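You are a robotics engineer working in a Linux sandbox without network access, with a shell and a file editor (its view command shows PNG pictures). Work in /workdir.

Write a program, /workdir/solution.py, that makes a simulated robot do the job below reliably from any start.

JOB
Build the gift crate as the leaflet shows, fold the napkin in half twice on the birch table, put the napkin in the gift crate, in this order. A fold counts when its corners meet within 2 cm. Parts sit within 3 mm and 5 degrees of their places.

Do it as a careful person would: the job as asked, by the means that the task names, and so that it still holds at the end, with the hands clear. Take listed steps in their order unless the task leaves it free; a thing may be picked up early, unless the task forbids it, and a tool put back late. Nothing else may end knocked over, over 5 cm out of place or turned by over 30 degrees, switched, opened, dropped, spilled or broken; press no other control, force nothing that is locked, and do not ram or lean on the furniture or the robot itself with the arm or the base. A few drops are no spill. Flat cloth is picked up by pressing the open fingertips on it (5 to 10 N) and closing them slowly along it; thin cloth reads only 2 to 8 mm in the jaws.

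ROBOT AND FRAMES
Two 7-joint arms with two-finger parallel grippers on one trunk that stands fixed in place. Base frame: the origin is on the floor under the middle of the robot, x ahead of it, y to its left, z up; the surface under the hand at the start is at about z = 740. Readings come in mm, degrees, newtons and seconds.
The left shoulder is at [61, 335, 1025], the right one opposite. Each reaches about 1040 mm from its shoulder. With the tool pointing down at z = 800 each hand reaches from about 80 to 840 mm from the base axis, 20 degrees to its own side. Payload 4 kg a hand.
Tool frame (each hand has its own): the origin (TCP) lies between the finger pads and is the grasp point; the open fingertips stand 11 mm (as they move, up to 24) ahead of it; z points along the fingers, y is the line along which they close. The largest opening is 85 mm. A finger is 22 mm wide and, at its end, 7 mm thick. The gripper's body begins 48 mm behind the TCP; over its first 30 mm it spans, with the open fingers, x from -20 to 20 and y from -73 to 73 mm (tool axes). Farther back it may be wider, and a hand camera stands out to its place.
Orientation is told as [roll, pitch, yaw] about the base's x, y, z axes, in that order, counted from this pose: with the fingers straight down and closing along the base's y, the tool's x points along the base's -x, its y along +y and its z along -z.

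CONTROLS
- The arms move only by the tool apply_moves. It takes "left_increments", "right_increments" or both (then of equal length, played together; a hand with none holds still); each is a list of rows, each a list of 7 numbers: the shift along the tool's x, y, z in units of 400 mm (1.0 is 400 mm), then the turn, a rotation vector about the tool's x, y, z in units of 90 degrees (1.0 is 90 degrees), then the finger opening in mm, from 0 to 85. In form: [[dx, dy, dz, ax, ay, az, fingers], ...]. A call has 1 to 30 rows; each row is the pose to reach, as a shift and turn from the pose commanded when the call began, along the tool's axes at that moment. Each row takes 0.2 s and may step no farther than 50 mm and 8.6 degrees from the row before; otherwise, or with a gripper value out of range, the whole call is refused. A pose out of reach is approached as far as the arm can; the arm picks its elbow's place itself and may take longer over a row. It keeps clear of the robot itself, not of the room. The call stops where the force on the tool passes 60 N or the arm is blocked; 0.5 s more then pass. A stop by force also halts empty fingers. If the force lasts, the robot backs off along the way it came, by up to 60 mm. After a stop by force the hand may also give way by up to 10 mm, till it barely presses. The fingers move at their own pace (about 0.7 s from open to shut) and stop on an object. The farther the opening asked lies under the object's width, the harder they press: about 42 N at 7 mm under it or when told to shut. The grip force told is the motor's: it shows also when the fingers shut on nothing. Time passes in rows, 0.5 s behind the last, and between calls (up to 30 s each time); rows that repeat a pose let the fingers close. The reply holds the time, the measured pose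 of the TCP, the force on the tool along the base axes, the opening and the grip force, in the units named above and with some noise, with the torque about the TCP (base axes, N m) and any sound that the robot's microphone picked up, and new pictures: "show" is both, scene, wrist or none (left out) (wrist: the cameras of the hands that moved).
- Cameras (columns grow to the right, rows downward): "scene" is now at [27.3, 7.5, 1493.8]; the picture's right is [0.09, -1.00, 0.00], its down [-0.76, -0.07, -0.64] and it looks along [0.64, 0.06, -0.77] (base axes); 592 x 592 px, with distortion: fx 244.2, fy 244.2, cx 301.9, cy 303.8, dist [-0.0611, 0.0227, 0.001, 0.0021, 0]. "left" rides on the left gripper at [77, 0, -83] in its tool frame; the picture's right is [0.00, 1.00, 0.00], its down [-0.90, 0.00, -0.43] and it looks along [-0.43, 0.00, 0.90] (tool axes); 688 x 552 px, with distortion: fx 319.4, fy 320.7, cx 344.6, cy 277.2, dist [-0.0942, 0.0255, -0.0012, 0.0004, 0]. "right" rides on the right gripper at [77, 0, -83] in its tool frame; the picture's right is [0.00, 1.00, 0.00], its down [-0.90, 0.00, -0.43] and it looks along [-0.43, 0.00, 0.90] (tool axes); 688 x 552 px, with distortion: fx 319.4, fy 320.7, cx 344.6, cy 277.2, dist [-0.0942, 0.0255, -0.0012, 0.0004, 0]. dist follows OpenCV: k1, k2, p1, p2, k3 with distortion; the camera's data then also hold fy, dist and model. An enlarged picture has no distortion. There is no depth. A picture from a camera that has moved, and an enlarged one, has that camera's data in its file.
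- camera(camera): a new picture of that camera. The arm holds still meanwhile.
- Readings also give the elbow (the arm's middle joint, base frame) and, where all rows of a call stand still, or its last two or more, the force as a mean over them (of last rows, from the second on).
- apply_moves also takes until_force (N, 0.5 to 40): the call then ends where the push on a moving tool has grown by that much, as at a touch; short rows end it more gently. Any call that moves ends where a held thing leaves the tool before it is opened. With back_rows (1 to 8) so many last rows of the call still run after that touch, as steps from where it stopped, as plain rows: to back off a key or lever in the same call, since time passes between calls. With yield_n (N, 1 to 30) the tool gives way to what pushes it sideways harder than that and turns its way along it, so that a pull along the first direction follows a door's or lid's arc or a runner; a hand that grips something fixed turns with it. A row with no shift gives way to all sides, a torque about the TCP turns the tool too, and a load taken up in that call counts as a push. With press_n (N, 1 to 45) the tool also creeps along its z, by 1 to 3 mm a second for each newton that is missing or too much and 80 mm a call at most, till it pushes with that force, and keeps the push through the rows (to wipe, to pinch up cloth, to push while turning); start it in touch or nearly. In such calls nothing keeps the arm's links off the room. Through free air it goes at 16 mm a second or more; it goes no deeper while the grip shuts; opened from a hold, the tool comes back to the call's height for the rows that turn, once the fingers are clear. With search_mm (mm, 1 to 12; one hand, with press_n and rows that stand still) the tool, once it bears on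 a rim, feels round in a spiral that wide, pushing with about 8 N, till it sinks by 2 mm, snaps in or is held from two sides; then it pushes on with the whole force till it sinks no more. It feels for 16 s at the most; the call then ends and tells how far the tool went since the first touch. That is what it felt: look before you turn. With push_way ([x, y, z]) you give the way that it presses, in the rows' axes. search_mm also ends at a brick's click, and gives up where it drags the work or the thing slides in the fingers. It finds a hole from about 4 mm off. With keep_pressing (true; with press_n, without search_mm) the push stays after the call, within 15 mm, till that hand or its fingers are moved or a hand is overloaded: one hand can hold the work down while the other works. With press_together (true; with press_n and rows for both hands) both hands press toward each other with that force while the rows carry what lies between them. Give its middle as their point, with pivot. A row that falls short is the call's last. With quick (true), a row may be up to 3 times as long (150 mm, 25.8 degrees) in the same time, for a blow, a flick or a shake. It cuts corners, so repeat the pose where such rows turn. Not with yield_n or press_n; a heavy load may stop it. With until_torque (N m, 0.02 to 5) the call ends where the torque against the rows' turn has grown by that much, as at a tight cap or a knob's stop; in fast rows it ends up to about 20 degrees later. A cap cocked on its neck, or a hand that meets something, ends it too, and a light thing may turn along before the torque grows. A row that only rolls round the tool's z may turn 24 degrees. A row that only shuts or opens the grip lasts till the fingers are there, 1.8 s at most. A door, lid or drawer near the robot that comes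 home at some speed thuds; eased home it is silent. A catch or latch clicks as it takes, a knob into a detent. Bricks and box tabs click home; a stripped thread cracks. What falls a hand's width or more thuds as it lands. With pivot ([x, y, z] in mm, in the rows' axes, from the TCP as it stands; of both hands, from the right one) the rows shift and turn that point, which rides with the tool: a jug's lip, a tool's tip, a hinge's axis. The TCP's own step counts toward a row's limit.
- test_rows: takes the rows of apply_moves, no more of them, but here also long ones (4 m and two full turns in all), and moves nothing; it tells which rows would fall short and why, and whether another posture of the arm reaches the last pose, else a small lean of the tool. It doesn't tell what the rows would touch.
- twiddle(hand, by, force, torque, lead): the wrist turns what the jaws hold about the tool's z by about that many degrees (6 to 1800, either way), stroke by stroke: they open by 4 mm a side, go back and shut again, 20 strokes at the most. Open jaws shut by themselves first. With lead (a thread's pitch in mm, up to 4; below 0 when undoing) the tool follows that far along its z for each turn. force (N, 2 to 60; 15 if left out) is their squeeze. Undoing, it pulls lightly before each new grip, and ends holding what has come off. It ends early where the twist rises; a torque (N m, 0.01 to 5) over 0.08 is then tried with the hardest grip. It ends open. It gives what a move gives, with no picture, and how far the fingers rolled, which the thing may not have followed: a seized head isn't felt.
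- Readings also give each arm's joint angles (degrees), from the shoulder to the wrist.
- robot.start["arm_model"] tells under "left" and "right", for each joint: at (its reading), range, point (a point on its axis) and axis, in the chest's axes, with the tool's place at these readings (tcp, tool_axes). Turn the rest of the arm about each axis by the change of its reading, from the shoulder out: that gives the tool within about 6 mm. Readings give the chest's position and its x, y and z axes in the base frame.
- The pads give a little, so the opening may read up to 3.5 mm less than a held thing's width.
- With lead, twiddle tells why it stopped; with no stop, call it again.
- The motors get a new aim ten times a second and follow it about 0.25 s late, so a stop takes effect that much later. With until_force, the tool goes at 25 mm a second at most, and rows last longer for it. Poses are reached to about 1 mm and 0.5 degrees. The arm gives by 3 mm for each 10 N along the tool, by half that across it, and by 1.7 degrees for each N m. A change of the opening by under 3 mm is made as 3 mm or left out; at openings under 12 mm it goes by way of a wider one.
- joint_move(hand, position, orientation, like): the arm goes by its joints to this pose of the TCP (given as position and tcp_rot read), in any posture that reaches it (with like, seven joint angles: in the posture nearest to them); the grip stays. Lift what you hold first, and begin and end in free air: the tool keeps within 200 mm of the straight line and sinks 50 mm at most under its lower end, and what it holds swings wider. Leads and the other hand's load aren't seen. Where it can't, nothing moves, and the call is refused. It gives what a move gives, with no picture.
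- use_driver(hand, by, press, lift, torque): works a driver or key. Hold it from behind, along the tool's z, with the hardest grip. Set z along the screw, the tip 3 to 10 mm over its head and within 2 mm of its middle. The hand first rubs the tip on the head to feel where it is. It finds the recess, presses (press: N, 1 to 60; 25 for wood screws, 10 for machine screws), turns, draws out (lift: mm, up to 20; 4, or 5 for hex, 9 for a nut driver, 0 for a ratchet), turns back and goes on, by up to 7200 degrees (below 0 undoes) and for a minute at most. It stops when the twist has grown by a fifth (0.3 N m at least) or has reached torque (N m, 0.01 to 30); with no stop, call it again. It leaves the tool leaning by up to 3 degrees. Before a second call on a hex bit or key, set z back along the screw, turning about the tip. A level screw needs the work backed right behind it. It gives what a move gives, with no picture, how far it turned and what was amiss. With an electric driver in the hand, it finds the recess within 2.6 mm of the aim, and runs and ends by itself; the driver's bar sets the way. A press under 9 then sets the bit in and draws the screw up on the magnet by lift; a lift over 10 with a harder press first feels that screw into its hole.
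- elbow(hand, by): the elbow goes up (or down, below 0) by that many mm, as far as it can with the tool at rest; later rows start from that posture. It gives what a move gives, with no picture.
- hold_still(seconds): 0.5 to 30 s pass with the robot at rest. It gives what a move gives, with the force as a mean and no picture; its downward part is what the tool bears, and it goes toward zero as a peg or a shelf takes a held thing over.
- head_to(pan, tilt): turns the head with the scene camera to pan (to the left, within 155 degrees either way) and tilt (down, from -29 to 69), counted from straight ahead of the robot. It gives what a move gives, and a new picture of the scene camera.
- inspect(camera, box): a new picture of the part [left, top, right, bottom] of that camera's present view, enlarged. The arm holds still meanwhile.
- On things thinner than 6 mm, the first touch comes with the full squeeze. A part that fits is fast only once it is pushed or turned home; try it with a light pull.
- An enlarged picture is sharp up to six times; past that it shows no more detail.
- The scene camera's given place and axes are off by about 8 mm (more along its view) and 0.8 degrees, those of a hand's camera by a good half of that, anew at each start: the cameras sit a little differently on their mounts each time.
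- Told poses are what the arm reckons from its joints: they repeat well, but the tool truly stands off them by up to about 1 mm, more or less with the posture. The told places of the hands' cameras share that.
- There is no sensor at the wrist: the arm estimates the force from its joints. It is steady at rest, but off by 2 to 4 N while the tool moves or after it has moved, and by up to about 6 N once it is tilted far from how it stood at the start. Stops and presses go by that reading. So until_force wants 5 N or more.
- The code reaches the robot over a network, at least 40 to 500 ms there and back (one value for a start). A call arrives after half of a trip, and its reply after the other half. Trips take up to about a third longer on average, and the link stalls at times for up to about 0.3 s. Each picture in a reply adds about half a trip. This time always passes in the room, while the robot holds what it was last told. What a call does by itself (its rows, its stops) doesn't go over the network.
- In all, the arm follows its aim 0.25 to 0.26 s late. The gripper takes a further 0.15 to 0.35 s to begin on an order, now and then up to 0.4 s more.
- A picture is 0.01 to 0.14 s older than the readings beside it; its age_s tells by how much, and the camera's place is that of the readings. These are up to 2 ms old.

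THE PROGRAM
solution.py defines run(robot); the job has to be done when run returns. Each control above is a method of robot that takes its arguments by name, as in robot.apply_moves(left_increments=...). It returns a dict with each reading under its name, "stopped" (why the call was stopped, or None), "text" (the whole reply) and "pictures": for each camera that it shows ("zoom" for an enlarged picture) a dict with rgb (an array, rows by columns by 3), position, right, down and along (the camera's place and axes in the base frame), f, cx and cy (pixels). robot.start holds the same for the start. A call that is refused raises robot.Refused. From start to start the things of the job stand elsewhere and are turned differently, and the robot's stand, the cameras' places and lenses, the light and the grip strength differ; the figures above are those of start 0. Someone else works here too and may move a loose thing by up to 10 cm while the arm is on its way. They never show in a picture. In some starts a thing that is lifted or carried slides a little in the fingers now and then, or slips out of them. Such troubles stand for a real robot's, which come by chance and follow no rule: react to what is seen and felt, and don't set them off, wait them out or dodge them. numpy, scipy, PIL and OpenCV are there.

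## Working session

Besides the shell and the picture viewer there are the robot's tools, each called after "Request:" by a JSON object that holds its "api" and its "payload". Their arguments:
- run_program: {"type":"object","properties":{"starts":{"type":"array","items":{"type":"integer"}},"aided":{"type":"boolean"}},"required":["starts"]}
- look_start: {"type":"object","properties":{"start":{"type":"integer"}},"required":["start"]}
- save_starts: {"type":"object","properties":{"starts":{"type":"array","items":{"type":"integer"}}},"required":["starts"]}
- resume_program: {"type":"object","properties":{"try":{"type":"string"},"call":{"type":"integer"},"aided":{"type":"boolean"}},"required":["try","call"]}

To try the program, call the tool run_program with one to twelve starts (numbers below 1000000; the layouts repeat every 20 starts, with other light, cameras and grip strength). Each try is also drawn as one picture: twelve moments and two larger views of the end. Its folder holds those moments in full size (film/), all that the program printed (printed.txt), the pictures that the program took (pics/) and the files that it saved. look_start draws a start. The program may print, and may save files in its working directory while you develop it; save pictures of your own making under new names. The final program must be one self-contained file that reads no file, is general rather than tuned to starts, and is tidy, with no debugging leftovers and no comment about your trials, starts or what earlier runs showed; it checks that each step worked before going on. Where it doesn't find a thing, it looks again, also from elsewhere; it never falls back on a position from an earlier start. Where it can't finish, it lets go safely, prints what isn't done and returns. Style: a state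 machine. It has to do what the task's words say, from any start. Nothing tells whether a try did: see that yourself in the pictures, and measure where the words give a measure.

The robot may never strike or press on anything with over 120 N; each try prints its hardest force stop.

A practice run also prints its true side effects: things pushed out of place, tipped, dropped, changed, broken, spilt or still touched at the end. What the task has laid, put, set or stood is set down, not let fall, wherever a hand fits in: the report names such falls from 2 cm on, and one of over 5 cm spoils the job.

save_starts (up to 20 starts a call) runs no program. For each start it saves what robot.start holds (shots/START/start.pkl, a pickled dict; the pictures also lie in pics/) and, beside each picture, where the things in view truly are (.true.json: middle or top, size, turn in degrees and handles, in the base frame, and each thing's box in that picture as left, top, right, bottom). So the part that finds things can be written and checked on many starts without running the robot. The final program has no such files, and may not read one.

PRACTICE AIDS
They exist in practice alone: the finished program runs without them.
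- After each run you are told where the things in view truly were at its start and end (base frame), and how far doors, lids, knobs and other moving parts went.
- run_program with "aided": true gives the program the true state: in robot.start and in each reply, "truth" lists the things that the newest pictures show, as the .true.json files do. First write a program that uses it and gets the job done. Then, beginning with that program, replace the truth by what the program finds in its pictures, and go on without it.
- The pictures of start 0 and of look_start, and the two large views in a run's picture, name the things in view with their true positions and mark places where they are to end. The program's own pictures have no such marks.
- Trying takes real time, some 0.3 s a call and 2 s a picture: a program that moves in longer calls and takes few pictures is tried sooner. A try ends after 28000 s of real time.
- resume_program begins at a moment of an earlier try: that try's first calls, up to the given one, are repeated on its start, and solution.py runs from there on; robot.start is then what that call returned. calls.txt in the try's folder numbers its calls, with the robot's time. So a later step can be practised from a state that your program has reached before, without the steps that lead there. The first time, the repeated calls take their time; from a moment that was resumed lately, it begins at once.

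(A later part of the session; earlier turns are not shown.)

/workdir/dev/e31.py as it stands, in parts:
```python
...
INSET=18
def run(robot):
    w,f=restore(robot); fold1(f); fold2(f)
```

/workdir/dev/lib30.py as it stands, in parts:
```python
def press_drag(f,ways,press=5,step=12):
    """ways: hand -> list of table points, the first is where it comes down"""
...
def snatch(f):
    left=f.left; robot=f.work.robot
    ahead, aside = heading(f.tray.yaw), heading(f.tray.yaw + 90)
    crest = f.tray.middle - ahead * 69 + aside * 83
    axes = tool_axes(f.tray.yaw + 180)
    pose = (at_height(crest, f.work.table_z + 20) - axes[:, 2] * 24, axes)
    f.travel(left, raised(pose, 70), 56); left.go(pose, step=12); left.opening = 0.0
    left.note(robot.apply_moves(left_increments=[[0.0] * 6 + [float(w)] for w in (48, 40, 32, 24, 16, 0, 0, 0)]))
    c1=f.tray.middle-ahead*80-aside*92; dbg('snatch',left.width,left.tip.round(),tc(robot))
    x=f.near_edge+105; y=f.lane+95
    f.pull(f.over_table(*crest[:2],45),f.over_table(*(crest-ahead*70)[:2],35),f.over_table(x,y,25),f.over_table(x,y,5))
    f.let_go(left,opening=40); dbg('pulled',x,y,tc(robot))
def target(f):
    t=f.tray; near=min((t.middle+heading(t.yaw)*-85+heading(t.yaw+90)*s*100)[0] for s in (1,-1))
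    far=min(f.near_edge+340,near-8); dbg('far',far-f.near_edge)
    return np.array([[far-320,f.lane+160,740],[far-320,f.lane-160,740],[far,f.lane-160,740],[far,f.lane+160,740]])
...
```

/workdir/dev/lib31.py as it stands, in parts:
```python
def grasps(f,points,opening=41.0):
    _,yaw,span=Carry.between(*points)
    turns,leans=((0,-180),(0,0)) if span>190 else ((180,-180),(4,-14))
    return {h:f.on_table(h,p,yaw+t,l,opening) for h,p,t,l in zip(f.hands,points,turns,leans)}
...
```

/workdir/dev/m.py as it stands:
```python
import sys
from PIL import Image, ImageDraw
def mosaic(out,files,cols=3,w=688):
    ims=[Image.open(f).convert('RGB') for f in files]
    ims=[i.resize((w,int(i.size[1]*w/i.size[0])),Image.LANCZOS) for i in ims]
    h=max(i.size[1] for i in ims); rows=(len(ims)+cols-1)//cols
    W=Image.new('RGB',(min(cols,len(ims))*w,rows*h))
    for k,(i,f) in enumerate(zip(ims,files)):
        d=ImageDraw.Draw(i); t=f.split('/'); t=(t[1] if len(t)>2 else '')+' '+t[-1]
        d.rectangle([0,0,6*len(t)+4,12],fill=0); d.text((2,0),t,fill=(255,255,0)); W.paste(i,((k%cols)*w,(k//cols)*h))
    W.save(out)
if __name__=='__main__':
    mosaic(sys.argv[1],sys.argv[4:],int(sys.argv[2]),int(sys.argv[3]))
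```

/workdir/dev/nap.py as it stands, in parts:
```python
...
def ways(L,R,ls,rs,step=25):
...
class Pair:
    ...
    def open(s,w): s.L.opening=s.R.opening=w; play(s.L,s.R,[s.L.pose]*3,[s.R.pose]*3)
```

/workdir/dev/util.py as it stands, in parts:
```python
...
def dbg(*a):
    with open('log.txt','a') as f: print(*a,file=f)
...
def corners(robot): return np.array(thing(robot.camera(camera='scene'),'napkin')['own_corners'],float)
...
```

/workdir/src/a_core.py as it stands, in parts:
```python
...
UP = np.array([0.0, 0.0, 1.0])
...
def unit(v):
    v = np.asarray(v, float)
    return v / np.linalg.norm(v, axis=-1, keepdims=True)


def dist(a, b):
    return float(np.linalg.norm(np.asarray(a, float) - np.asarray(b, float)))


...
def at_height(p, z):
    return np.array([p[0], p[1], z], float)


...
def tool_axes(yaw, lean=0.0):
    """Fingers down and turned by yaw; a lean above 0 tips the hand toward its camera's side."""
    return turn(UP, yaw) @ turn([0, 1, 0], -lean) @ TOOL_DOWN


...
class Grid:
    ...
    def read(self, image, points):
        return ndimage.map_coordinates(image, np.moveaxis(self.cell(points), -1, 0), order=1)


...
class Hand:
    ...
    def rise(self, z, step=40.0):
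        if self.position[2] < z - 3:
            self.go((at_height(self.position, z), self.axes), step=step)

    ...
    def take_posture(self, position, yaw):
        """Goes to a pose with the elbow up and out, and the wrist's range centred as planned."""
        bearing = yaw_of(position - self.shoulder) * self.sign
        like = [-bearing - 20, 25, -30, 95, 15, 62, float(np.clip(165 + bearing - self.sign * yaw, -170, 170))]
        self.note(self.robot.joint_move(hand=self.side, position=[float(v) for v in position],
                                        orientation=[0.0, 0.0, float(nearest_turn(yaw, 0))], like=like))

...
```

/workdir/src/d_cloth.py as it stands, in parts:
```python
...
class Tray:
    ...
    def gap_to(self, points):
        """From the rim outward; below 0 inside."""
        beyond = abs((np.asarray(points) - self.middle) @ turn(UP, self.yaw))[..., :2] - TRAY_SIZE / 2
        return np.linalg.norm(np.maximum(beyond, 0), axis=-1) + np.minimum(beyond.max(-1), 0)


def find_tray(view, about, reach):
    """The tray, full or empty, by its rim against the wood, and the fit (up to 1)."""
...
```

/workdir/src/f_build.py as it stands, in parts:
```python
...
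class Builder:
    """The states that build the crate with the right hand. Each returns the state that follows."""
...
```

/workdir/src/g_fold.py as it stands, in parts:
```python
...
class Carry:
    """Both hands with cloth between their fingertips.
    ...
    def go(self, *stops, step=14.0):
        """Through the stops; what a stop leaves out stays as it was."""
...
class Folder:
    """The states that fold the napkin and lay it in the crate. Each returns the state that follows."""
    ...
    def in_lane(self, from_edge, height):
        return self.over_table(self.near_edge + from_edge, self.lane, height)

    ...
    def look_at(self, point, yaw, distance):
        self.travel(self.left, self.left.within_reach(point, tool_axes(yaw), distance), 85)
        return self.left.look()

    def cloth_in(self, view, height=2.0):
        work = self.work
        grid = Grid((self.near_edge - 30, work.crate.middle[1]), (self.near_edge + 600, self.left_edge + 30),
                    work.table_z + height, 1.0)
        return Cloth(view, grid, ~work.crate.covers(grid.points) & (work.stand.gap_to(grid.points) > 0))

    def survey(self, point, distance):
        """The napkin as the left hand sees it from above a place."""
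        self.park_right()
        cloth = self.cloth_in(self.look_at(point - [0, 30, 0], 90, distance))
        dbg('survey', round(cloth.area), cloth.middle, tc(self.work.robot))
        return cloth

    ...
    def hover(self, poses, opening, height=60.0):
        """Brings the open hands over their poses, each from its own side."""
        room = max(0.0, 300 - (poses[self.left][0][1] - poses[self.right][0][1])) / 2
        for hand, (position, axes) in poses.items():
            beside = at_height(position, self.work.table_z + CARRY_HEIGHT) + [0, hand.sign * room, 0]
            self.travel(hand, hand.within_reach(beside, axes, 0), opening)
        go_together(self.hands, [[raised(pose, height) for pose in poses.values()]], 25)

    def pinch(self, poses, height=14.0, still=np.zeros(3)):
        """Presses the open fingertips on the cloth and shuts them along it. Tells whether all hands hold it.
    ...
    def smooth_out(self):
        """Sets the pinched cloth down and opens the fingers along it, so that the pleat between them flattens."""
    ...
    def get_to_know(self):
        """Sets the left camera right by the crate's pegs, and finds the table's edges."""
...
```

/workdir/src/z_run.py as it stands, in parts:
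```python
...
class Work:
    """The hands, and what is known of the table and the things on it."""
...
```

```bash
cd /workdir; python3 - <<'E'
s=open('dev/lib30.py').read()
s=s[:s.index("def target(f):")]+'''def setup(robot):
    work=Work(robot); L,R=work.left,work.right; work.built=0
    L.rise(1060); L.go((np.array([400, 420, 1080.0]), tool_axes(40)))
    R.rise(1060); R.take_posture(np.array([450, -380, 1060.0]), -90)
    Builder(work,None).get_to_know(); f=Folder(work); f.get_to_know()
    view=f.look_at(at_height(f.bundle,756),180,200)
    f.tray,fit=find_tray(view,at_height(f.cloth_in(view,22).middle,756),25); dbg('tray',f.tray.middle,f.tray.yaw,fit)
    return work,f
def target(f):
    p3=f.in_lane(317,0)+[0,142,0]
    while f.tray.gap_to(p3)<26: p3[0]-=1
    x=f.near_edge+32; p1=np.array([x,p3[1]-np.sqrt(402**2-(p3[0]-x)**2),740]); m=(p1+p3)/2; u=np.cross(p3-m,UP)
    dbg('far',p3[0]-f.near_edge)
    return np.array([m-u,p1,m+u,p3])
def stretch(f,S,i,j):
    C=corners(f.work.robot); m=C.mean(0); ways={}
    for h,k in zip(f.hands,(i,j)):
        u=unit(S.mean(0)-S[k]); d=max(0,f.near_edge+15-S[k][0])*1.414
        ways[h]=[C[k]+unit(at_height(m-C[k],0))*(25+d),S[k]+u*d]
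    press_drag(f,ways)
    f.survey(f.in_lane(180,0),330)
def sides(robot):
    C=corners(robot); return np.array([dist(C[k],C[k-1]) for k in range(4)])
def flatten(f):
    f.survey(f.in_lane(180,0)+[0,30,0],330); S=target(f)
    for k in range(4):
        stretch(f,S,*((3,1),(0,2))[k%2]); s=sides(f.work.robot); dbg('sides',s.round())
        if s.min()>314: return True
'''
open('dev/lib30.py','w').write(s)
open('dev/e32.py','w').write(s+open('dev/lib31.py').read()+'''
def run(robot):
    w,f=setup(robot); snatch(f)
    if not flatten(f): return
    rng=np.random.default_rng(int(abs(robot.start['left_position'][0])*10))
    for row in (6,9,12,15,18):
        C=corners(robot); op=float(rng.choice([26,30,34,38])); offs=rng.choice([-4,-2,0,2,4],2)
        a=[unit(C[2]-C[1])]*2; u=unit(C[3]-C[2])
        pts=[C[k]-a[0]*((24-row)*13.33-o)-u*h.sign*18 for h,k,o in zip(f.hands,(3,2),offs)]
        P=grasps(f,pts,op); f.hover(P,op,25); f.pinch(P); D=corners(robot)
        g=[((D[n]-C[n])@a[0],-(D[k]-C[k])@a[0]) for n,k in ((0,3),(1,2))]
        ws=[h.width for h in f.hands]
        c=Carry(*f.hands)
        try: c.go((c.middle+UP*20,)); c.go((c.middle-UP*14,)); 
        except Interrupted as e: dbg('int',e)
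        for h,o,gg,w0 in zip(f.hands,offs,g,ws): dbg('RES',op,o,row,h.side,np.round(gg),w0,h.width)
        f.smooth_out(); C=corners(robot)
        pts=[C[k]-a[0]*18-u*h.sign*18 for h,k in zip(f.hands,(3,2))]
        press_drag(f,{h:[p,p+a[0]*max(3,min(25,(t-p)@a[0]))] for h,p,t in zip(f.hands,pts,target(f)[[3,2]])})
''')
E
bash dev/mk e32
```

```text
(no output)
```

Request:
{"api": "run_program", "payload": {"starts": [121,123,104,126,109,132,137,138], "aided": true}}

```text
start 121: the program ran to its end; ended at 208 s after 107 calls; force stops 0; side effects: none; picture: runs/060_start121/film.png
truly, at the start (base frame, mm): gift crate middle [400.0, -20.0, 770.0], turned -73.0 degrees; purple slat middle [218.0, -189.0, 744.0], turned -89.0 degrees; purple slat middle [284.0, -320.0, 752.0], turned -90.0 degrees; orange slat middle [461.0, -318.0, 752.0], turned -90.0 degrees; orange slat middle [497.0, -320.0, 752.0], turned -90.0 degrees; purple slat middle [319.0, -322.0, 752.0], turned -90.0 degrees; purple slat middle [355.0, -318.0, 752.0], turned -90.0 degrees; orange slat middle [636.0, -317.0, 744.0], turned -90.0 degrees; orange slat middle [568.0, -318.0, 752.0], turned -90.0 degrees; purple slat middle [390.0, -320.0, 752.0], turned -90.0 degrees; purple slat middle [426.0, -322.0, 752.0], turned -90.0 degrees; napkin middle [614.0, 462.0, 759.0], its own corners [[556.0, 567.0, 745.0], [519.0, 389.0, 756.0], [669.0, 353.0, 745.0], [712.0, 530.0, 745.0]], 30% lying open; birch table top [498.0, 100.0, 740.0], turned -90.0 degrees; gift crate top [400.0, -20.0, 751.0], turned -73.0 degrees; crate leaflet middle [669.0, 36.0, 873.0], turned -91.0 degrees; slat board middle [408.0, -320.0, 744.0], turned -90.0 degrees
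truly, at the end (base frame, mm): gift crate middle [400.0, -20.0, 770.0], turned -73.0 degrees; purple slat middle [218.0, -189.0, 744.0], turned -89.0 degrees; purple slat middle [284.0, -320.0, 752.0], turned -90.0 degrees; orange slat middle [461.0, -318.0, 752.0], turned -90.0 degrees; orange slat middle [497.0, -320.0, 752.0], turned -90.0 degrees; purple slat middle [319.0, -322.0, 752.0], turned -90.0 degrees; purple slat middle [355.0, -318.0, 752.0], turned -90.0 degrees; orange slat middle [636.0, -317.0, 744.0], turned -90.0 degrees; orange slat middle [568.0, -318.0, 752.0], turned -90.0 degrees; purple slat middle [390.0, -320.0, 752.0], turned -90.0 degrees; purple slat middle [426.0, -322.0, 752.0], turned -90.0 degrees; napkin middle [373.0, 340.0, 742.0], its own corners [[206.0, 489.0, 754.0], [220.0, 183.0, 747.0], [534.0, 186.0, 742.0], [521.0, 501.0, 741.0]], 97% lying open; birch table top [498.0, 100.0, 740.0], turned -90.0 degrees; gift crate top [400.0, -20.0, 751.0], turned -73.0 degrees; crate leaflet middle [669.0, 36.0, 873.0], turned -91.0 degrees; slat board middle [408.0, -320.0, 744.0], turned -90.0 degrees

start 123: the program ran to its end; ended at 217 s after 108 calls; force stops 0; side effects: none; picture: runs/060_start123/film.png
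truly, at the start (base frame, mm): gift crate middle [391.0, -134.0, 770.0], turned -84.0 degrees; purple slat middle [248.0, -418.0, 752.0], turned -90.0 degrees; purple slat middle [284.0, -420.0, 752.0], turned -90.0 degrees; orange slat middle [461.0, -418.0, 752.0], turned -90.0 degrees; orange slat middle [497.0, -420.0, 752.0], turned -90.0 degrees; purple slat middle [319.0, -422.0, 752.0], turned -90.0 degrees; purple slat middle [355.0, -418.0, 752.0], turned -90.0 degrees; orange slat middle [532.0, -422.0, 752.0], turned -90.0 degrees; orange slat middle [685.0, -449.0, 744.0], turned -71.0 degrees; purple slat middle [390.0, -420.0, 752.0], turned -90.0 degrees; purple slat middle [426.0, -422.0, 752.0], turned -90.0 degrees; napkin middle [671.0, 365.0, 759.0], its own corners [[601.0, 463.0, 745.0], [585.0, 281.0, 756.0], [739.0, 264.0, 745.0], [760.0, 444.0, 745.0]], 30% lying open; birch table top [498.0, 0.0, 740.0], turned -90.0 degrees; gift crate top [391.0, -134.0, 751.0], turned -84.0 degrees; crate leaflet middle [649.0, -48.0, 873.0], turned -90.0 degrees; slat board middle [408.0, -420.0, 744.0], turned -90.0 degrees
truly, at the end (base frame, mm): gift crate middle [391.0, -134.0, 770.0], turned -84.0 degrees; purple slat middle [248.0, -418.0, 752.0], turned -90.0 degrees; purple slat middle [284.0, -420.0, 752.0], turned -90.0 degrees; orange slat middle [461.0, -418.0, 752.0], turned -90.0 degrees; orange slat middle [497.0, -420.0, 752.0], turned -90.0 degrees; purple slat middle [319.0, -422.0, 752.0], turned -90.0 degrees; purple slat middle [355.0, -418.0, 752.0], turned -90.0 degrees; orange slat middle [532.0, -422.0, 752.0], turned -90.0 degrees; orange slat middle [685.0, -449.0, 744.0], turned -71.0 degrees; purple slat middle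 [390.0, -420.0, 752.0], turned -90.0 degrees; purple slat middle [426.0, -422.0, 752.0], turned -90.0 degrees; napkin middle [383.0, 317.0, 742.0], its own corners [[231.0, 487.0, 741.0], [224.0, 185.0, 741.0], [530.0, 146.0, 742.0], [534.0, 458.0, 741.0]], 89% lying open; birch table top [498.0, 0.0, 740.0], turned -90.0 degrees; gift crate top [391.0, -134.0, 751.0], turned -84.0 degrees; crate leaflet middle [649.0, -48.0, 873.0], turned -90.0 degrees; slat board middle [408.0, -420.0, 744.0], turned -90.0 degrees

start 104: the program ran to its end; ended at 193 s after 106 calls; force stops 0; side effects: none; picture: runs/060_start104/film.png
truly, at the start (base frame, mm): gift crate middle [381.0, -111.0, 770.0], turned -106.0 degrees; purple slat middle [248.0, -418.0, 752.0], turned -90.0 degrees; purple slat middle [284.0, -420.0, 752.0], turned -90.0 degrees; orange slat middle [461.0, -418.0, 752.0], turned -90.0 degrees; orange slat middle [497.0, -420.0, 752.0], turned -90.0 degrees; purple slat middle [319.0, -422.0, 752.0], turned -90.0 degrees; purple slat middle [355.0, -418.0, 752.0], turned -90.0 degrees; orange slat middle [532.0, -422.0, 752.0], turned -90.0 degrees; orange slat middle [673.0, -349.0, 749.0], turned -20.0 degrees; purple slat middle [390.0, -420.0, 752.0], turned -90.0 degrees; purple slat middle [426.0, -422.0, 752.0], turned -90.0 degrees; napkin middle [589.0, 286.0, 759.0], its own corners [[514.0, 380.0, 745.0], [508.0, 198.0, 756.0], [662.0, 189.0, 745.0], [674.0, 370.0, 745.0]], 30% lying open; birch table top [498.0, 0.0, 740.0], turned -90.0 degrees; gift crate top [381.0, -111.0, 751.0], turned -106.0 degrees; slat board middle [408.0, -420.0, 744.0], turned -90.0 degrees; crate leaflet middle [676.0, -49.0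, 873.0], turned -89.0 degrees
truly, at the end (base frame, mm): gift crate middle [381.0, -111.0, 770.0], turned -106.0 degrees; purple slat middle [248.0, -418.0, 752.0], turned -90.0 degrees; purple slat middle [284.0, -420.0, 752.0], turned -90.0 degrees; orange slat middle [461.0, -418.0, 752.0], turned -90.0 degrees; orange slat middle [497.0, -420.0, 752.0], turned -90.0 degrees; purple slat middle [319.0, -422.0, 752.0], turned -90.0 degrees; purple slat middle [355.0, -418.0, 752.0], turned -90.0 degrees; orange slat middle [532.0, -422.0, 752.0], turned -90.0 degrees; orange slat middle [673.0, -349.0, 749.0], turned -20.0 degrees; purple slat middle [390.0, -420.0, 752.0], turned -90.0 degrees; purple slat middle [426.0, -422.0, 752.0], turned -90.0 degrees; napkin middle [375.0, 320.0, 744.0], its own corners [[225.0, 442.0, 741.0], [229.0, 204.0, 741.0], [523.0, 149.0, 742.0], [516.0, 446.0, 741.0]], 75% lying open; birch table top [498.0, 0.0, 740.0], turned -90.0 degrees; gift crate top [381.0, -111.0, 751.0], turned -106.0 degrees; crate leaflet middle [676.0, -49.0, 873.0], turned -89.0 degrees; slat board middle [408.0, -420.0, 744.0], turned -90.0 degrees

start 126: the program ran to its end; ended at 240 s after 107 calls; force stops 0; side effects: none; picture: runs/060_start126/film.png
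truly, at the start (base frame, mm): gift crate middle [388.0, -170.0, 770.0], turned -110.0 degrees; purple slat middle [224.0, -502.0, 744.0], turned 88.0 degrees; purple slat middle [284.0, -470.0, 752.0], turned -90.0 degrees; orange slat middle [461.0, -468.0, 752.0], turned -90.0 degrees; orange slat middle [497.0, -470.0, 752.0], turned -90.0 degrees; purple slat middle [319.0, -472.0, 752.0], turned -90.0 degrees; purple slat middle [355.0, -468.0, 752.0], turned -90.0 degrees; orange slat middle [532.0, -472.0, 752.0], turned -90.0 degrees; orange slat middle [700.0, -472.0, 744.0], turned 117.0 degrees; purple slat middle [390.0, -470.0, 752.0], turned -90.0 degrees; purple slat middle [426.0, -472.0, 752.0], turned -90.0 degrees; napkin middle [656.0, 244.0, 759.0], its own corners [[577.0, 334.0, 745.0], [578.0, 152.0, 756.0], [732.0, 149.0, 745.0], [737.0, 330.0, 745.0]], 30% lying open; birch table top [498.0, -50.0, 740.0], turned -90.0 degrees; gift crate top [388.0, -170.0, 751.0], turned -110.0 degrees; crate leaflet middle [677.0, -93.0, 873.0], turned -89.0 degrees; slat board middle [408.0, -470.0, 744.0], turned -90.0 degrees
truly, at the end (base frame, mm): gift crate middle [388.0, -170.0, 770.0], turned -110.0 degrees; purple slat middle [224.0, -502.0, 744.0], turned 88.0 degrees; purple slat middle [284.0, -470.0, 752.0], turned -90.0 degrees; orange slat middle [461.0, -468.0, 752.0], turned -90.0 degrees; orange slat middle [497.0, -470.0, 752.0], turned -90.0 degrees; purple slat middle [319.0, -472.0, 752.0], turned -90.0 degrees; purple slat middle [355.0, -468.0, 752.0], turned -90.0 degrees; orange slat middle [532.0, -472.0, 752.0], turned -90.0 degrees; orange slat middle [700.0, -472.0, 744.0], turned 117.0 degrees; purple slat middle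 [390.0, -470.0, 752.0], turned -90.0 degrees; purple slat middle [426.0, -472.0, 752.0], turned -90.0 degrees; napkin middle [377.0, 269.0, 742.0], its own corners [[218.0, 410.0, 741.0], [219.0, 135.0, 741.0], [525.0, 99.0, 742.0], [528.0, 411.0, 741.0]], 89% lying open; birch table top [498.0, -50.0, 740.0], turned -90.0 degrees; gift crate top [388.0, -170.0, 751.0], turned -110.0 degrees; crate leaflet middle [677.0, -93.0, 873.0], turned -89.0 degrees; slat board middle [408.0, -470.0, 744.0], turned -90.0 degrees

start 109: the program ran to its end; ended at 239 s after 108 calls; force stops 0; side effects: none; picture: runs/060_start109/film.png
truly, at the start (base frame, mm): gift crate middle [464.0, -178.0, 770.0], turned -96.0 degrees; purple slat middle [292.0, -474.0, 752.0], turned -88.0 degrees; purple slat middle [327.0, -475.0, 752.0], turned -88.0 degrees; orange slat middle [505.0, -467.0, 752.0], turned -88.0 degrees; orange slat middle [540.0, -468.0, 752.0], turned -88.0 degrees; purple slat middle [363.0, -476.0, 752.0], turned -88.0 degrees; purple slat middle [398.0, -470.0, 752.0], turned -88.0 degrees; orange slat middle [576.0, -469.0, 752.0], turned -88.0 degrees; orange slat middle [743.0, -466.0, 744.0], turned -65.0 degrees; purple slat middle [434.0, -471.0, 752.0], turned -88.0 degrees; purple slat middle [469.0, -472.0, 752.0], turned -88.0 degrees; napkin middle [674.0, 353.0, 759.0], its own corners [[627.0, 463.0, 745.0], [572.0, 290.0, 756.0], [717.0, 239.0, 745.0], [778.0, 410.0, 745.0]], 30% lying open; birch table top [548.0, -50.0, 740.0], turned -90.0 degrees; gift crate top [464.0, -178.0, 751.0], turned -96.0 degrees; slat board middle [451.0, -471.0, 744.0], turned -88.0 degrees; crate leaflet middle [718.0, -94.0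, 873.0], turned -90.0 degrees
truly, at the end (base frame, mm): gift crate middle [464.0, -178.0, 770.0], turned -96.0 degrees; purple slat middle [292.0, -474.0, 752.0], turned -88.0 degrees; purple slat middle [327.0, -475.0, 752.0], turned -88.0 degrees; orange slat middle [505.0, -467.0, 752.0], turned -88.0 degrees; orange slat middle [540.0, -468.0, 752.0], turned -88.0 degrees; purple slat middle [363.0, -476.0, 752.0], turned -88.0 degrees; purple slat middle [398.0, -470.0, 752.0], turned -88.0 degrees; orange slat middle [576.0, -469.0, 752.0], turned -88.0 degrees; orange slat middle [743.0, -466.0, 744.0], turned -65.0 degrees; purple slat middle [434.0, -471.0, 752.0], turned -88.0 degrees; purple slat middle [469.0, -472.0, 752.0], turned -88.0 degrees; napkin middle [427.0, 255.0, 742.0], its own corners [[264.0, 414.0, 747.0], [270.0, 102.0, 741.0], [584.0, 102.0, 743.0], [576.0, 415.0, 741.0]], 95% lying open; birch table top [548.0, -50.0, 740.0], turned -90.0 degrees; gift crate top [464.0, -178.0, 751.0], turned -96.0 degrees; slat board middle [451.0, -471.0, 744.0], turned -88.0 degrees; crate leaflet middle [718.0, -94.0, 873.0], turned -90.0 degrees
truly, parts that move: door lever turns from 0 (shut) to 40 (open) degrees: -0 at the start, -0 to -0 on the way, -0 at the end

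start 132: the program ran to its end; ended at 233 s after 109 calls; force stops 0; side effects: none; picture: runs/060_start132/film.png
truly, at the start (base frame, mm): gift crate middle [473.0, -202.0, 770.0], turned -87.0 degrees; purple slat middle [287.0, -407.0, 752.0], turned -96.0 degrees; purple slat middle [334.0, -470.0, 752.0], turned -90.0 degrees; orange slat middle [762.0, -470.0, 744.0], turned 105.0 degrees; orange slat middle [547.0, -470.0, 752.0], turned -90.0 degrees; purple slat middle [369.0, -472.0, 752.0], turned -90.0 degrees; purple slat middle [405.0, -468.0, 752.0], turned -90.0 degrees; orange slat middle [582.0, -472.0, 752.0], turned -90.0 degrees; orange slat middle [618.0, -468.0, 752.0], turned -90.0 degrees; purple slat middle [440.0, -470.0, 752.0], turned -90.0 degrees; purple slat middle [476.0, -472.0, 752.0], turned -90.0 degrees; napkin middle [662.0, 291.0, 759.0], its own corners [[573.0, 372.0, 745.0], [594.0, 192.0, 756.0], [748.0, 205.0, 745.0], [733.0, 386.0, 745.0]], 30% lying open; birch table top [548.0, -50.0, 740.0], turned -90.0 degrees; gift crate top [473.0, -202.0, 751.0], turned -87.0 degrees; slat board middle [458.0, -470.0, 744.0], turned -90.0 degrees; crate leaflet middle [723.0, -96.0, 873.0], turned -92.0 degrees
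truly, at the end (base frame, mm): gift crate middle [473.0, -202.0, 770.0], turned -87.0 degrees; purple slat middle [287.0, -407.0, 752.0], turned -96.0 degrees; purple slat middle [334.0, -470.0, 752.0], turned -90.0 degrees; orange slat middle [762.0, -470.0, 744.0], turned 105.0 degrees; orange slat middle [547.0, -470.0, 752.0], turned -90.0 degrees; purple slat middle [369.0, -472.0, 752.0], turned -90.0 degrees; purple slat middle [405.0, -468.0, 752.0], turned -90.0 degrees; orange slat middle [582.0, -472.0, 752.0], turned -90.0 degrees; orange slat middle [618.0, -468.0, 752.0], turned -90.0 degrees; purple slat middle [440.0, -470.0, 752.0], turned -90.0 degrees; purple slat middle [476.0, -472.0, 752.0], turned -90.0 degrees; napkin middle [411.0, 258.0, 744.0], its own corners [[258.0, 350.0, 742.0], [266.0, 136.0, 741.0], [568.0, 100.0, 741.0], [549.0, 376.0, 741.0]], 74% lying open; birch table top [548.0, -50.0, 740.0], turned -90.0 degrees; gift crate top [473.0, -202.0, 751.0], turned -87.0 degrees; slat board middle [458.0, -470.0, 744.0], turned -90.0 degrees; napkin tray middle [663.0, 288.0, 748.0], turned -82.0 degrees

start 137: the program ran to its end; ended at 208 s after 109 calls; force stops 0; side effects: none; picture: runs/060_start137/film.png
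truly, at the start (base frame, mm): gift crate middle [406.0, -103.0, 770.0], turned -93.0 degrees; purple slat middle [252.0, -412.0, 752.0], turned -90.0 degrees; purple slat middle [287.0, -414.0, 752.0], turned -90.0 degrees; orange slat middle [465.0, -413.0, 752.0], turned -90.0 degrees; orange slat middle [500.0, -415.0, 752.0], turned -90.0 degrees; purple slat middle [323.0, -416.0, 752.0], turned -90.0 degrees; purple slat middle [358.0, -412.0, 752.0], turned -90.0 degrees; orange slat middle [536.0, -417.0, 752.0], turned -90.0 degrees; orange slat middle [571.0, -413.0, 752.0], turned -90.0 degrees; purple slat middle [394.0, -414.0, 752.0], turned -90.0 degrees; purple slat middle [429.0, -417.0, 752.0], turned -90.0 degrees; napkin middle [630.0, 402.0, 759.0], its own corners [[590.0, 515.0, 745.0], [524.0, 346.0, 756.0], [666.0, 286.0, 745.0], [737.0, 453.0, 745.0]], 30% lying open; birch table top [498.0, 0.0, 740.0], turned -90.0 degrees; gift crate top [406.0, -103.0, 751.0], turned -93.0 degrees; slat board middle [412.0, -414.0, 744.0], turned -90.0 degrees; crate leaflet middle [646.0, -44.0, 873.0], turned -89.0 degrees
truly, at the end (base frame, mm): gift crate middle [406.0, -103.0, 770.0], turned -93.0 degrees; purple slat middle [252.0, -412.0, 752.0], turned -90.0 degrees; purple slat middle [287.0, -414.0, 752.0], turned -90.0 degrees; orange slat middle [465.0, -413.0, 752.0], turned -90.0 degrees; orange slat middle [500.0, -415.0, 752.0], turned -90.0 degrees; purple slat middle [323.0, -416.0, 752.0], turned -90.0 degrees; purple slat middle [358.0, -412.0, 752.0], turned -90.0 degrees; orange slat middle [536.0, -417.0, 752.0], turned -90.0 degrees; orange slat middle [571.0, -413.0, 752.0], turned -90.0 degrees; purple slat middle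 [394.0, -414.0, 752.0], turned -90.0 degrees; purple slat middle [429.0, -417.0, 752.0], turned -90.0 degrees; napkin middle [380.0, 305.0, 742.0], its own corners [[218.0, 467.0, 744.0], [222.0, 150.0, 742.0], [534.0, 150.0, 743.0], [534.0, 462.0, 741.0]], 97% lying open; birch table top [498.0, 0.0, 740.0], turned -90.0 degrees; gift crate top [406.0, -103.0, 751.0], turned -93.0 degrees; crate leaflet middle [646.0, -44.0, 873.0], turned -89.0 degrees; slat board middle [412.0, -414.0, 744.0], turned -90.0 degrees

start 138: the program ran to its end; ended at 210 s after 107 calls; force stops 0; side effects: none; picture: runs/060_start138/film.png
truly, at the start (base frame, mm): gift crate middle [508.0, -194.0, 770.0], turned -94.0 degrees; purple slat middle [347.0, -391.0, 752.0], turned 92.0 degrees; purple slat middle [384.0, -470.0, 752.0], turned -90.0 degrees; orange slat middle [561.0, -468.0, 752.0], turned -90.0 degrees; orange slat middle [597.0, -470.0, 752.0], turned -90.0 degrees; purple slat middle [419.0, -472.0, 752.0], turned -90.0 degrees; purple slat middle [455.0, -468.0, 752.0], turned -90.0 degrees; orange slat middle [632.0, -472.0, 752.0], turned -90.0 degrees; orange slat middle [668.0, -468.0, 752.0], turned -90.0 degrees; purple slat middle [490.0, -470.0, 752.0], turned -90.0 degrees; purple slat middle [526.0, -472.0, 752.0], turned -90.0 degrees; napkin middle [756.0, 280.0, 759.0], its own corners [[660.0, 352.0, 745.0], [700.0, 174.0, 756.0], [851.0, 204.0, 745.0], [817.0, 382.0, 745.0]], 30% lying open; birch table top [598.0, -50.0, 740.0], turned -90.0 degrees; gift crate top [508.0, -194.0, 751.0], turned -94.0 degrees; slat board middle [508.0, -470.0, 744.0], turned -90.0 degrees; crate leaflet middle [766.0, -102.0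, 873.0], turned -94.0 degrees
truly, at the end (base frame, mm): gift crate middle [508.0, -194.0, 770.0], turned -94.0 degrees; purple slat middle [347.0, -391.0, 752.0], turned 92.0 degrees; purple slat middle [384.0, -470.0, 752.0], turned -90.0 degrees; orange slat middle [561.0, -468.0, 752.0], turned -90.0 degrees; orange slat middle [597.0, -470.0, 752.0], turned -90.0 degrees; purple slat middle [419.0, -472.0, 752.0], turned -90.0 degrees; purple slat middle [455.0, -468.0, 752.0], turned -90.0 degrees; orange slat middle [632.0, -472.0, 752.0], turned -90.0 degrees; orange slat middle [668.0, -468.0, 752.0], turned -90.0 degrees; purple slat middle [490.0, -470.0, 752.0], turned -90.0 degrees; purple slat middle [526.0, -472.0, 752.0], turned -90.0 degrees; napkin middle [489.0, 256.0, 743.0], its own corners [[338.0, 384.0, 741.0], [331.0, 131.0, 741.0], [637.0, 85.0, 742.0], [635.0, 397.0, 741.0]], 84% lying open; birch table top [598.0, -50.0, 740.0], turned -90.0 degrees; gift crate top [508.0, -194.0, 751.0], turned -94.0 degrees; slat board middle [508.0, -470.0, 744.0], turned -90.0 degrees; napkin tray middle [758.0, 277.0, 748.0], turned -76.0 degrees
```

```bash
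cd /workdir; bash dev/sh 60 "sides|far|int" | paste -s | sed 's/##/\n/g' | cut -c1-200; cat runs/060*/log.txt | grep RES | sort -k2,2n -k3,3n
```

```text
 runs/060_start104	far 317	sides [308 214 314 310]	sides [265 194 308 279]	sides [300 249 310 297]	sides [291 238 299 297]	
 runs/060_start109	far 317	sides [251 298 312 314]	sides [227 282 309 314]	sides [292 316 312 311]	sides [312 312 314 313]	
 runs/060_start121	far 305	sides [303 245 314 314]	sides [294 246 285 304]	sides [318 307 313 314]	sides [315 306 314 315]	
 runs/060_start123	far 317	sides [295 213 306 225]	sides [306 219 267 225]	sides [313 274 315 309]	sides [304 302 308 312]	
 runs/060_start126	far 317	sides [307 216 304 229]	sides [306 216 271 278]	sides [315 274 316 312]	sides [310 275 308 312]	
 runs/060_start132	far 291	sides [281 213 213 234]	sides [260 223 223 231]	sides [299 224 238 298]	sides [292 214 304 277]	
 runs/060_start137	far 317	sides [250 304 306 311]	sides [269 290 314 315]	sides [313 316 313 311]	sides [316 317 312 312]	
 runs/060_start138	far 317	sides [308 214 300 252]	sides [297 205 303 304]	sides [315 258 316 314]	sides [297 253 309 312]
```

```bash
cd /workdir; python3 dev/m.py v/a.png 5 380 $(for s in 104 123 132 138 121; do ls runs/060_start$s/pics/*_left.png | tail -5; done); bash dev/sh 60 "pulled|dragged" | head -24
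```

```text
## runs/060_start104
pulled 312 391.1688024283271 T[301,402|435,197|633,238,747|599,394,757] d03=299 d12=202 all=370
dragged [526,438|238,154] T[257,355|225,136,746|530,126|556,437] d03=310 d12=305 all=447
dragged [241,438|521,156] T[223,442|231,233|528,147|514,424] d03=292 d12=309 all=424
dragged [525,437|238,156] T[241,396|216,146|529,158,750|540,454] d03=305 d12=313 all=447
dragged [242,438|521,157] T[216,449|230,205|536,149|516,446] d03=300 d12=311 all=439
## runs/060_start109
pulled 357 355.33375298239287 T[345,374|509,251|699,310,746|609,488] d03=288 d12=199 all=360
dragged [570,403|284,120] T[330,393,751|261,97|575,105|582,423] d03=254 d12=314 all=458
dragged [285,403|567,120] T[276,416,747|272,118|579,104,747|513,411] d03=237 d12=307 all=435
dragged [568,402|284,120] T[289,419|265,102|579,105|583,420] d03=294 d12=314 all=450
dragged [285,403|568,118] T[267,416,747|270,102|586,100|576,415] d03=309 d12=316 all=449
## runs/060_start121
pulled 308 439.4874820987506 T[290,454|464,346,746|651,422,746|551,584,753] d03=292 d12=202 all=362
dragged [508,486|237,195] T[231,419|229,174,746|541,191|522,507] d03=304 d12=312 all=444
dragged [224,474|518,205] T[201,484|228,247,746|530,193|498,503] d03=298 d12=307 all=439
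dragged [508,487|235,193] T[205,487,754|216,178,746|530,189|525,504] d03=321 d12=314 all=449
dragged [224,476|518,202] T[206,492,753|220,183,747|537,185|521,501] d03=315 d12=317 all=452
## runs/060_start123
pulled 310 397.935774125673 T[299,412|474,240|665,322,747|588,473] d03=295 d12=208 all=377
dragged [522,445|238,162] T[242,365|225,144|530,223|534,465] d03=309 d12=315 all=446
dragged [237,446|521,161] T[213,463|217,244|480,197|516,419] d03=306 d12=267 all=377
dragged [522,444|237,161] T[227,426|215,148|532,152|542,457] d03=317 d12=317 all=450
dragged [238,445|521,162] T[218,470|223,187|537,144|533,458] d03=315 d12=317 all=456
```

View /workdir/v/a.png

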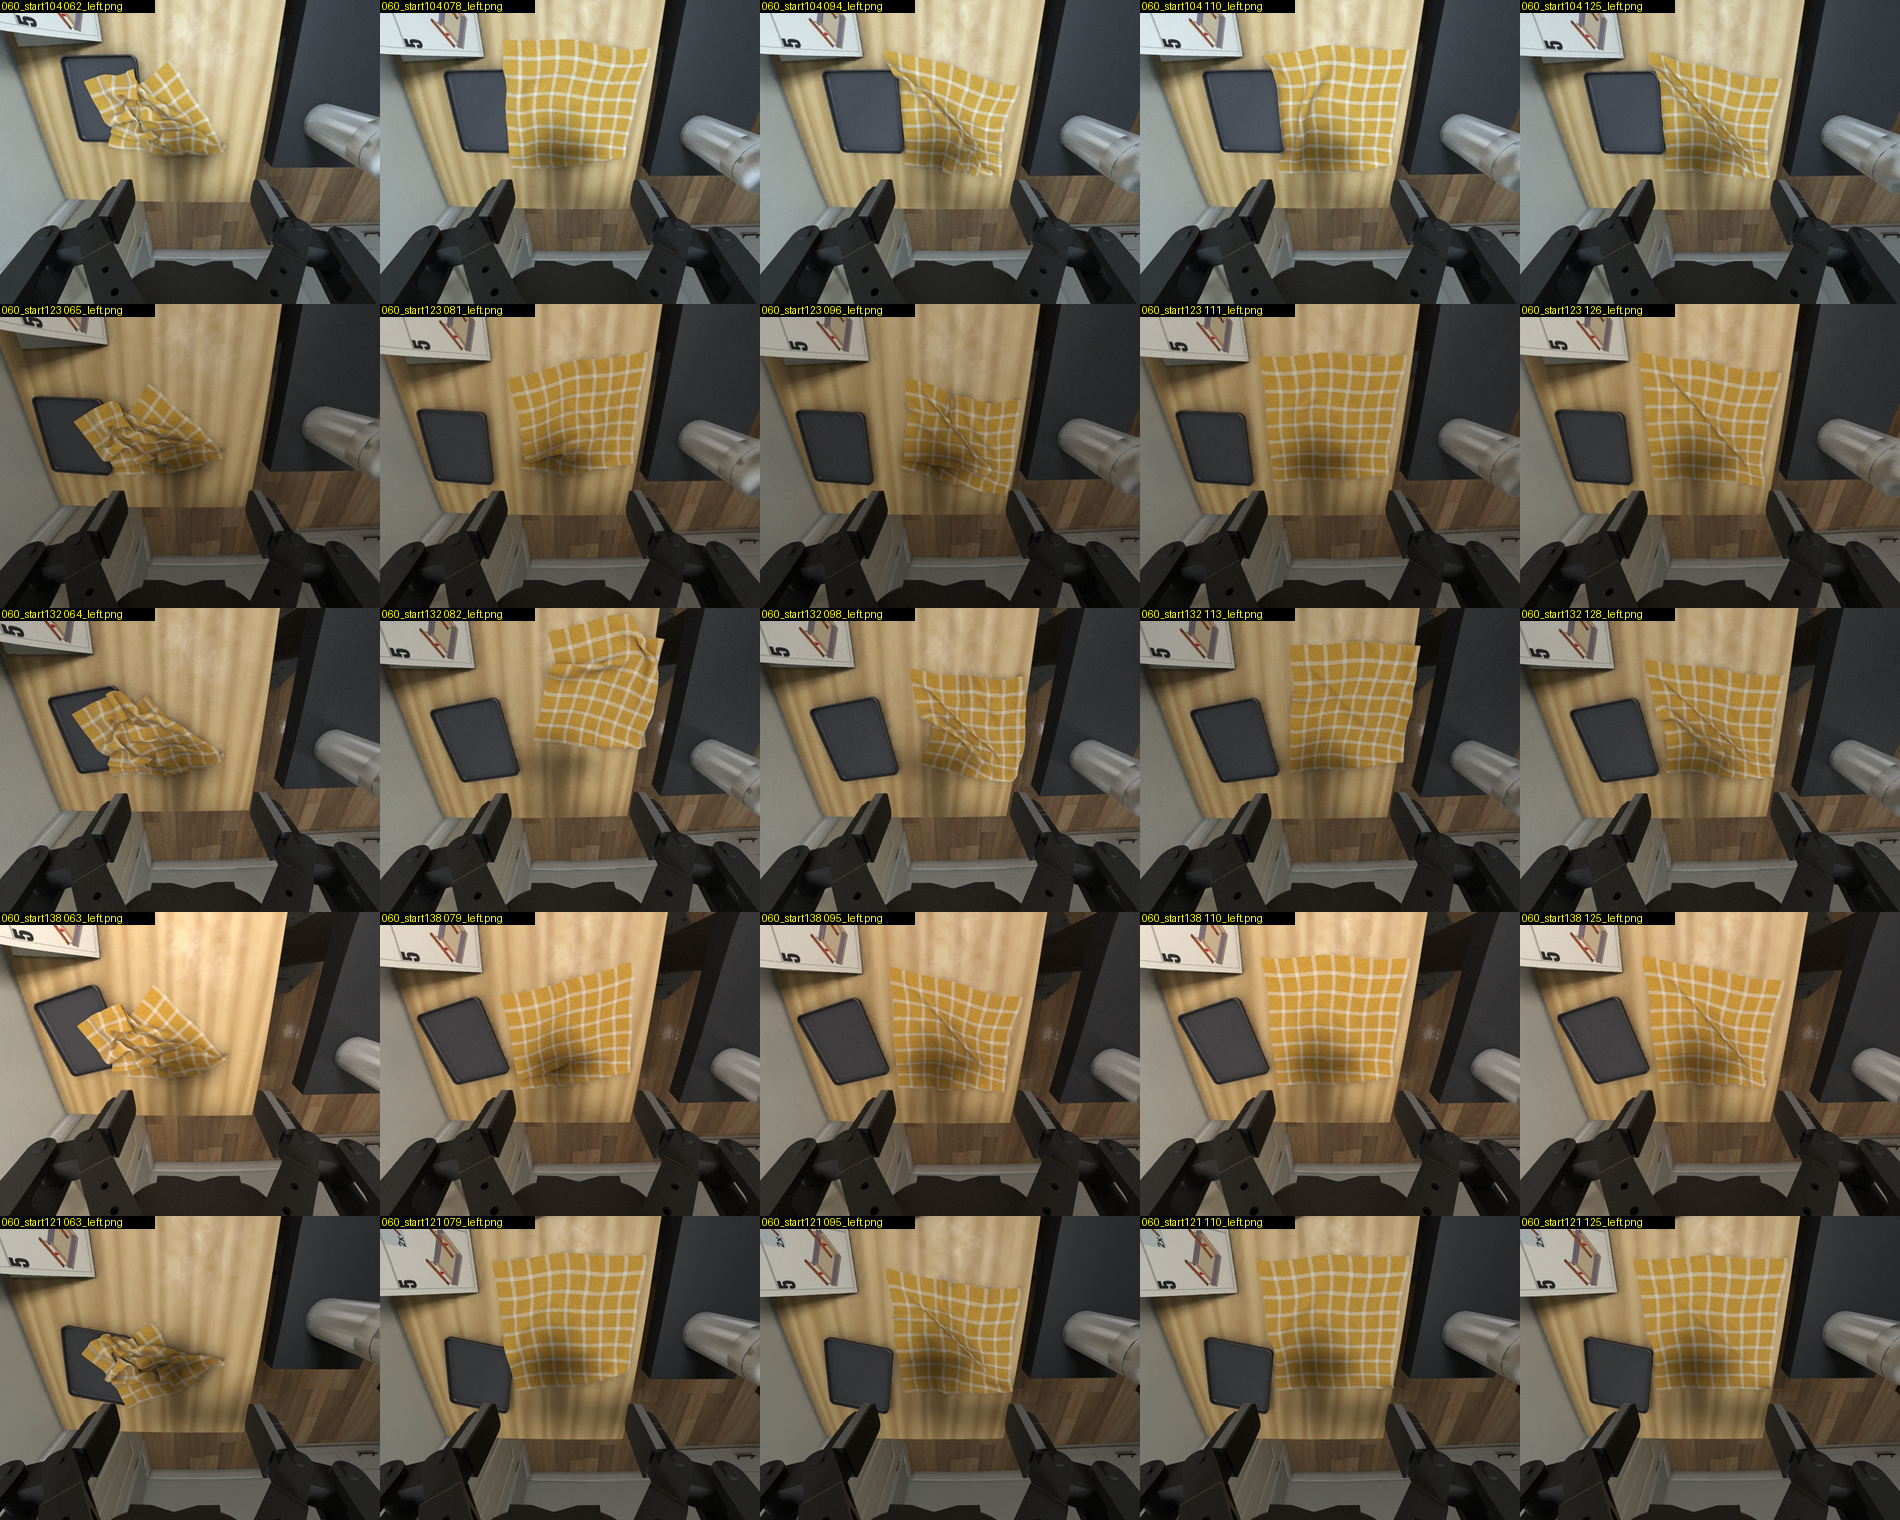

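```bash
cd /workdir; python3 - <<'E'
s=open('dev/lib30.py').read()
s=s.replace("x=f.near_edge+105; y=f.lane+95","x=f.near_edge+35; y=f.lane+135")
s=s[:s.index("def target(f):")]+'''def target(f):
    p3=f.in_lane(318,0)+[0,142,0]; p2=p3-[0,284,0]
    while min(f.tray.gap_to(p3),f.tray.gap_to(p2))<24: p3[0]-=1; p2[0]-=1
    x=max(f.near_edge+22,p3[0]-284); dbg('far',p3[0]-f.near_edge)
    return np.array([[x,p3[1],740],[x,p2[1],740],p2,p3])
def stretch(f,S,i,j):
    C=corners(f.work.robot); m=C.mean(0); ways={}
    for h,k in zip(f.hands,(i,j)):
        ways[h]=[C[k]+unit(at_height(m-C[k],0))*25,S[k]]
    press_drag(f,ways)
    f.survey(f.in_lane(180,0),330)
def sides(robot):
    C=corners(robot); return np.array([dist(C[k],C[k-1]) for k in range(4)])
def flatten(f):
    f.survey(f.in_lane(180,0)+[0,30,0],330); S=target(f)
    for k in range(4):
        stretch(f,S,*((0,1),(3,2))[k%2]); s=sides(f.work.robot); dbg('sides',s.round())
        if s.min()>311: return True
'''
open('dev/lib30.py','w').write(s)
e=open('dev/e32.py').read(); e=e[e.index('\ndef run(robot)'):]
open('dev/e32.py','w').write(s+open('dev/lib31.py').read()+e.replace("if not flatten(f): return","flatten(f)\n    if sides(robot).min()<305: return"))
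E
bash dev/mk e32
```

```text
(no output)
```

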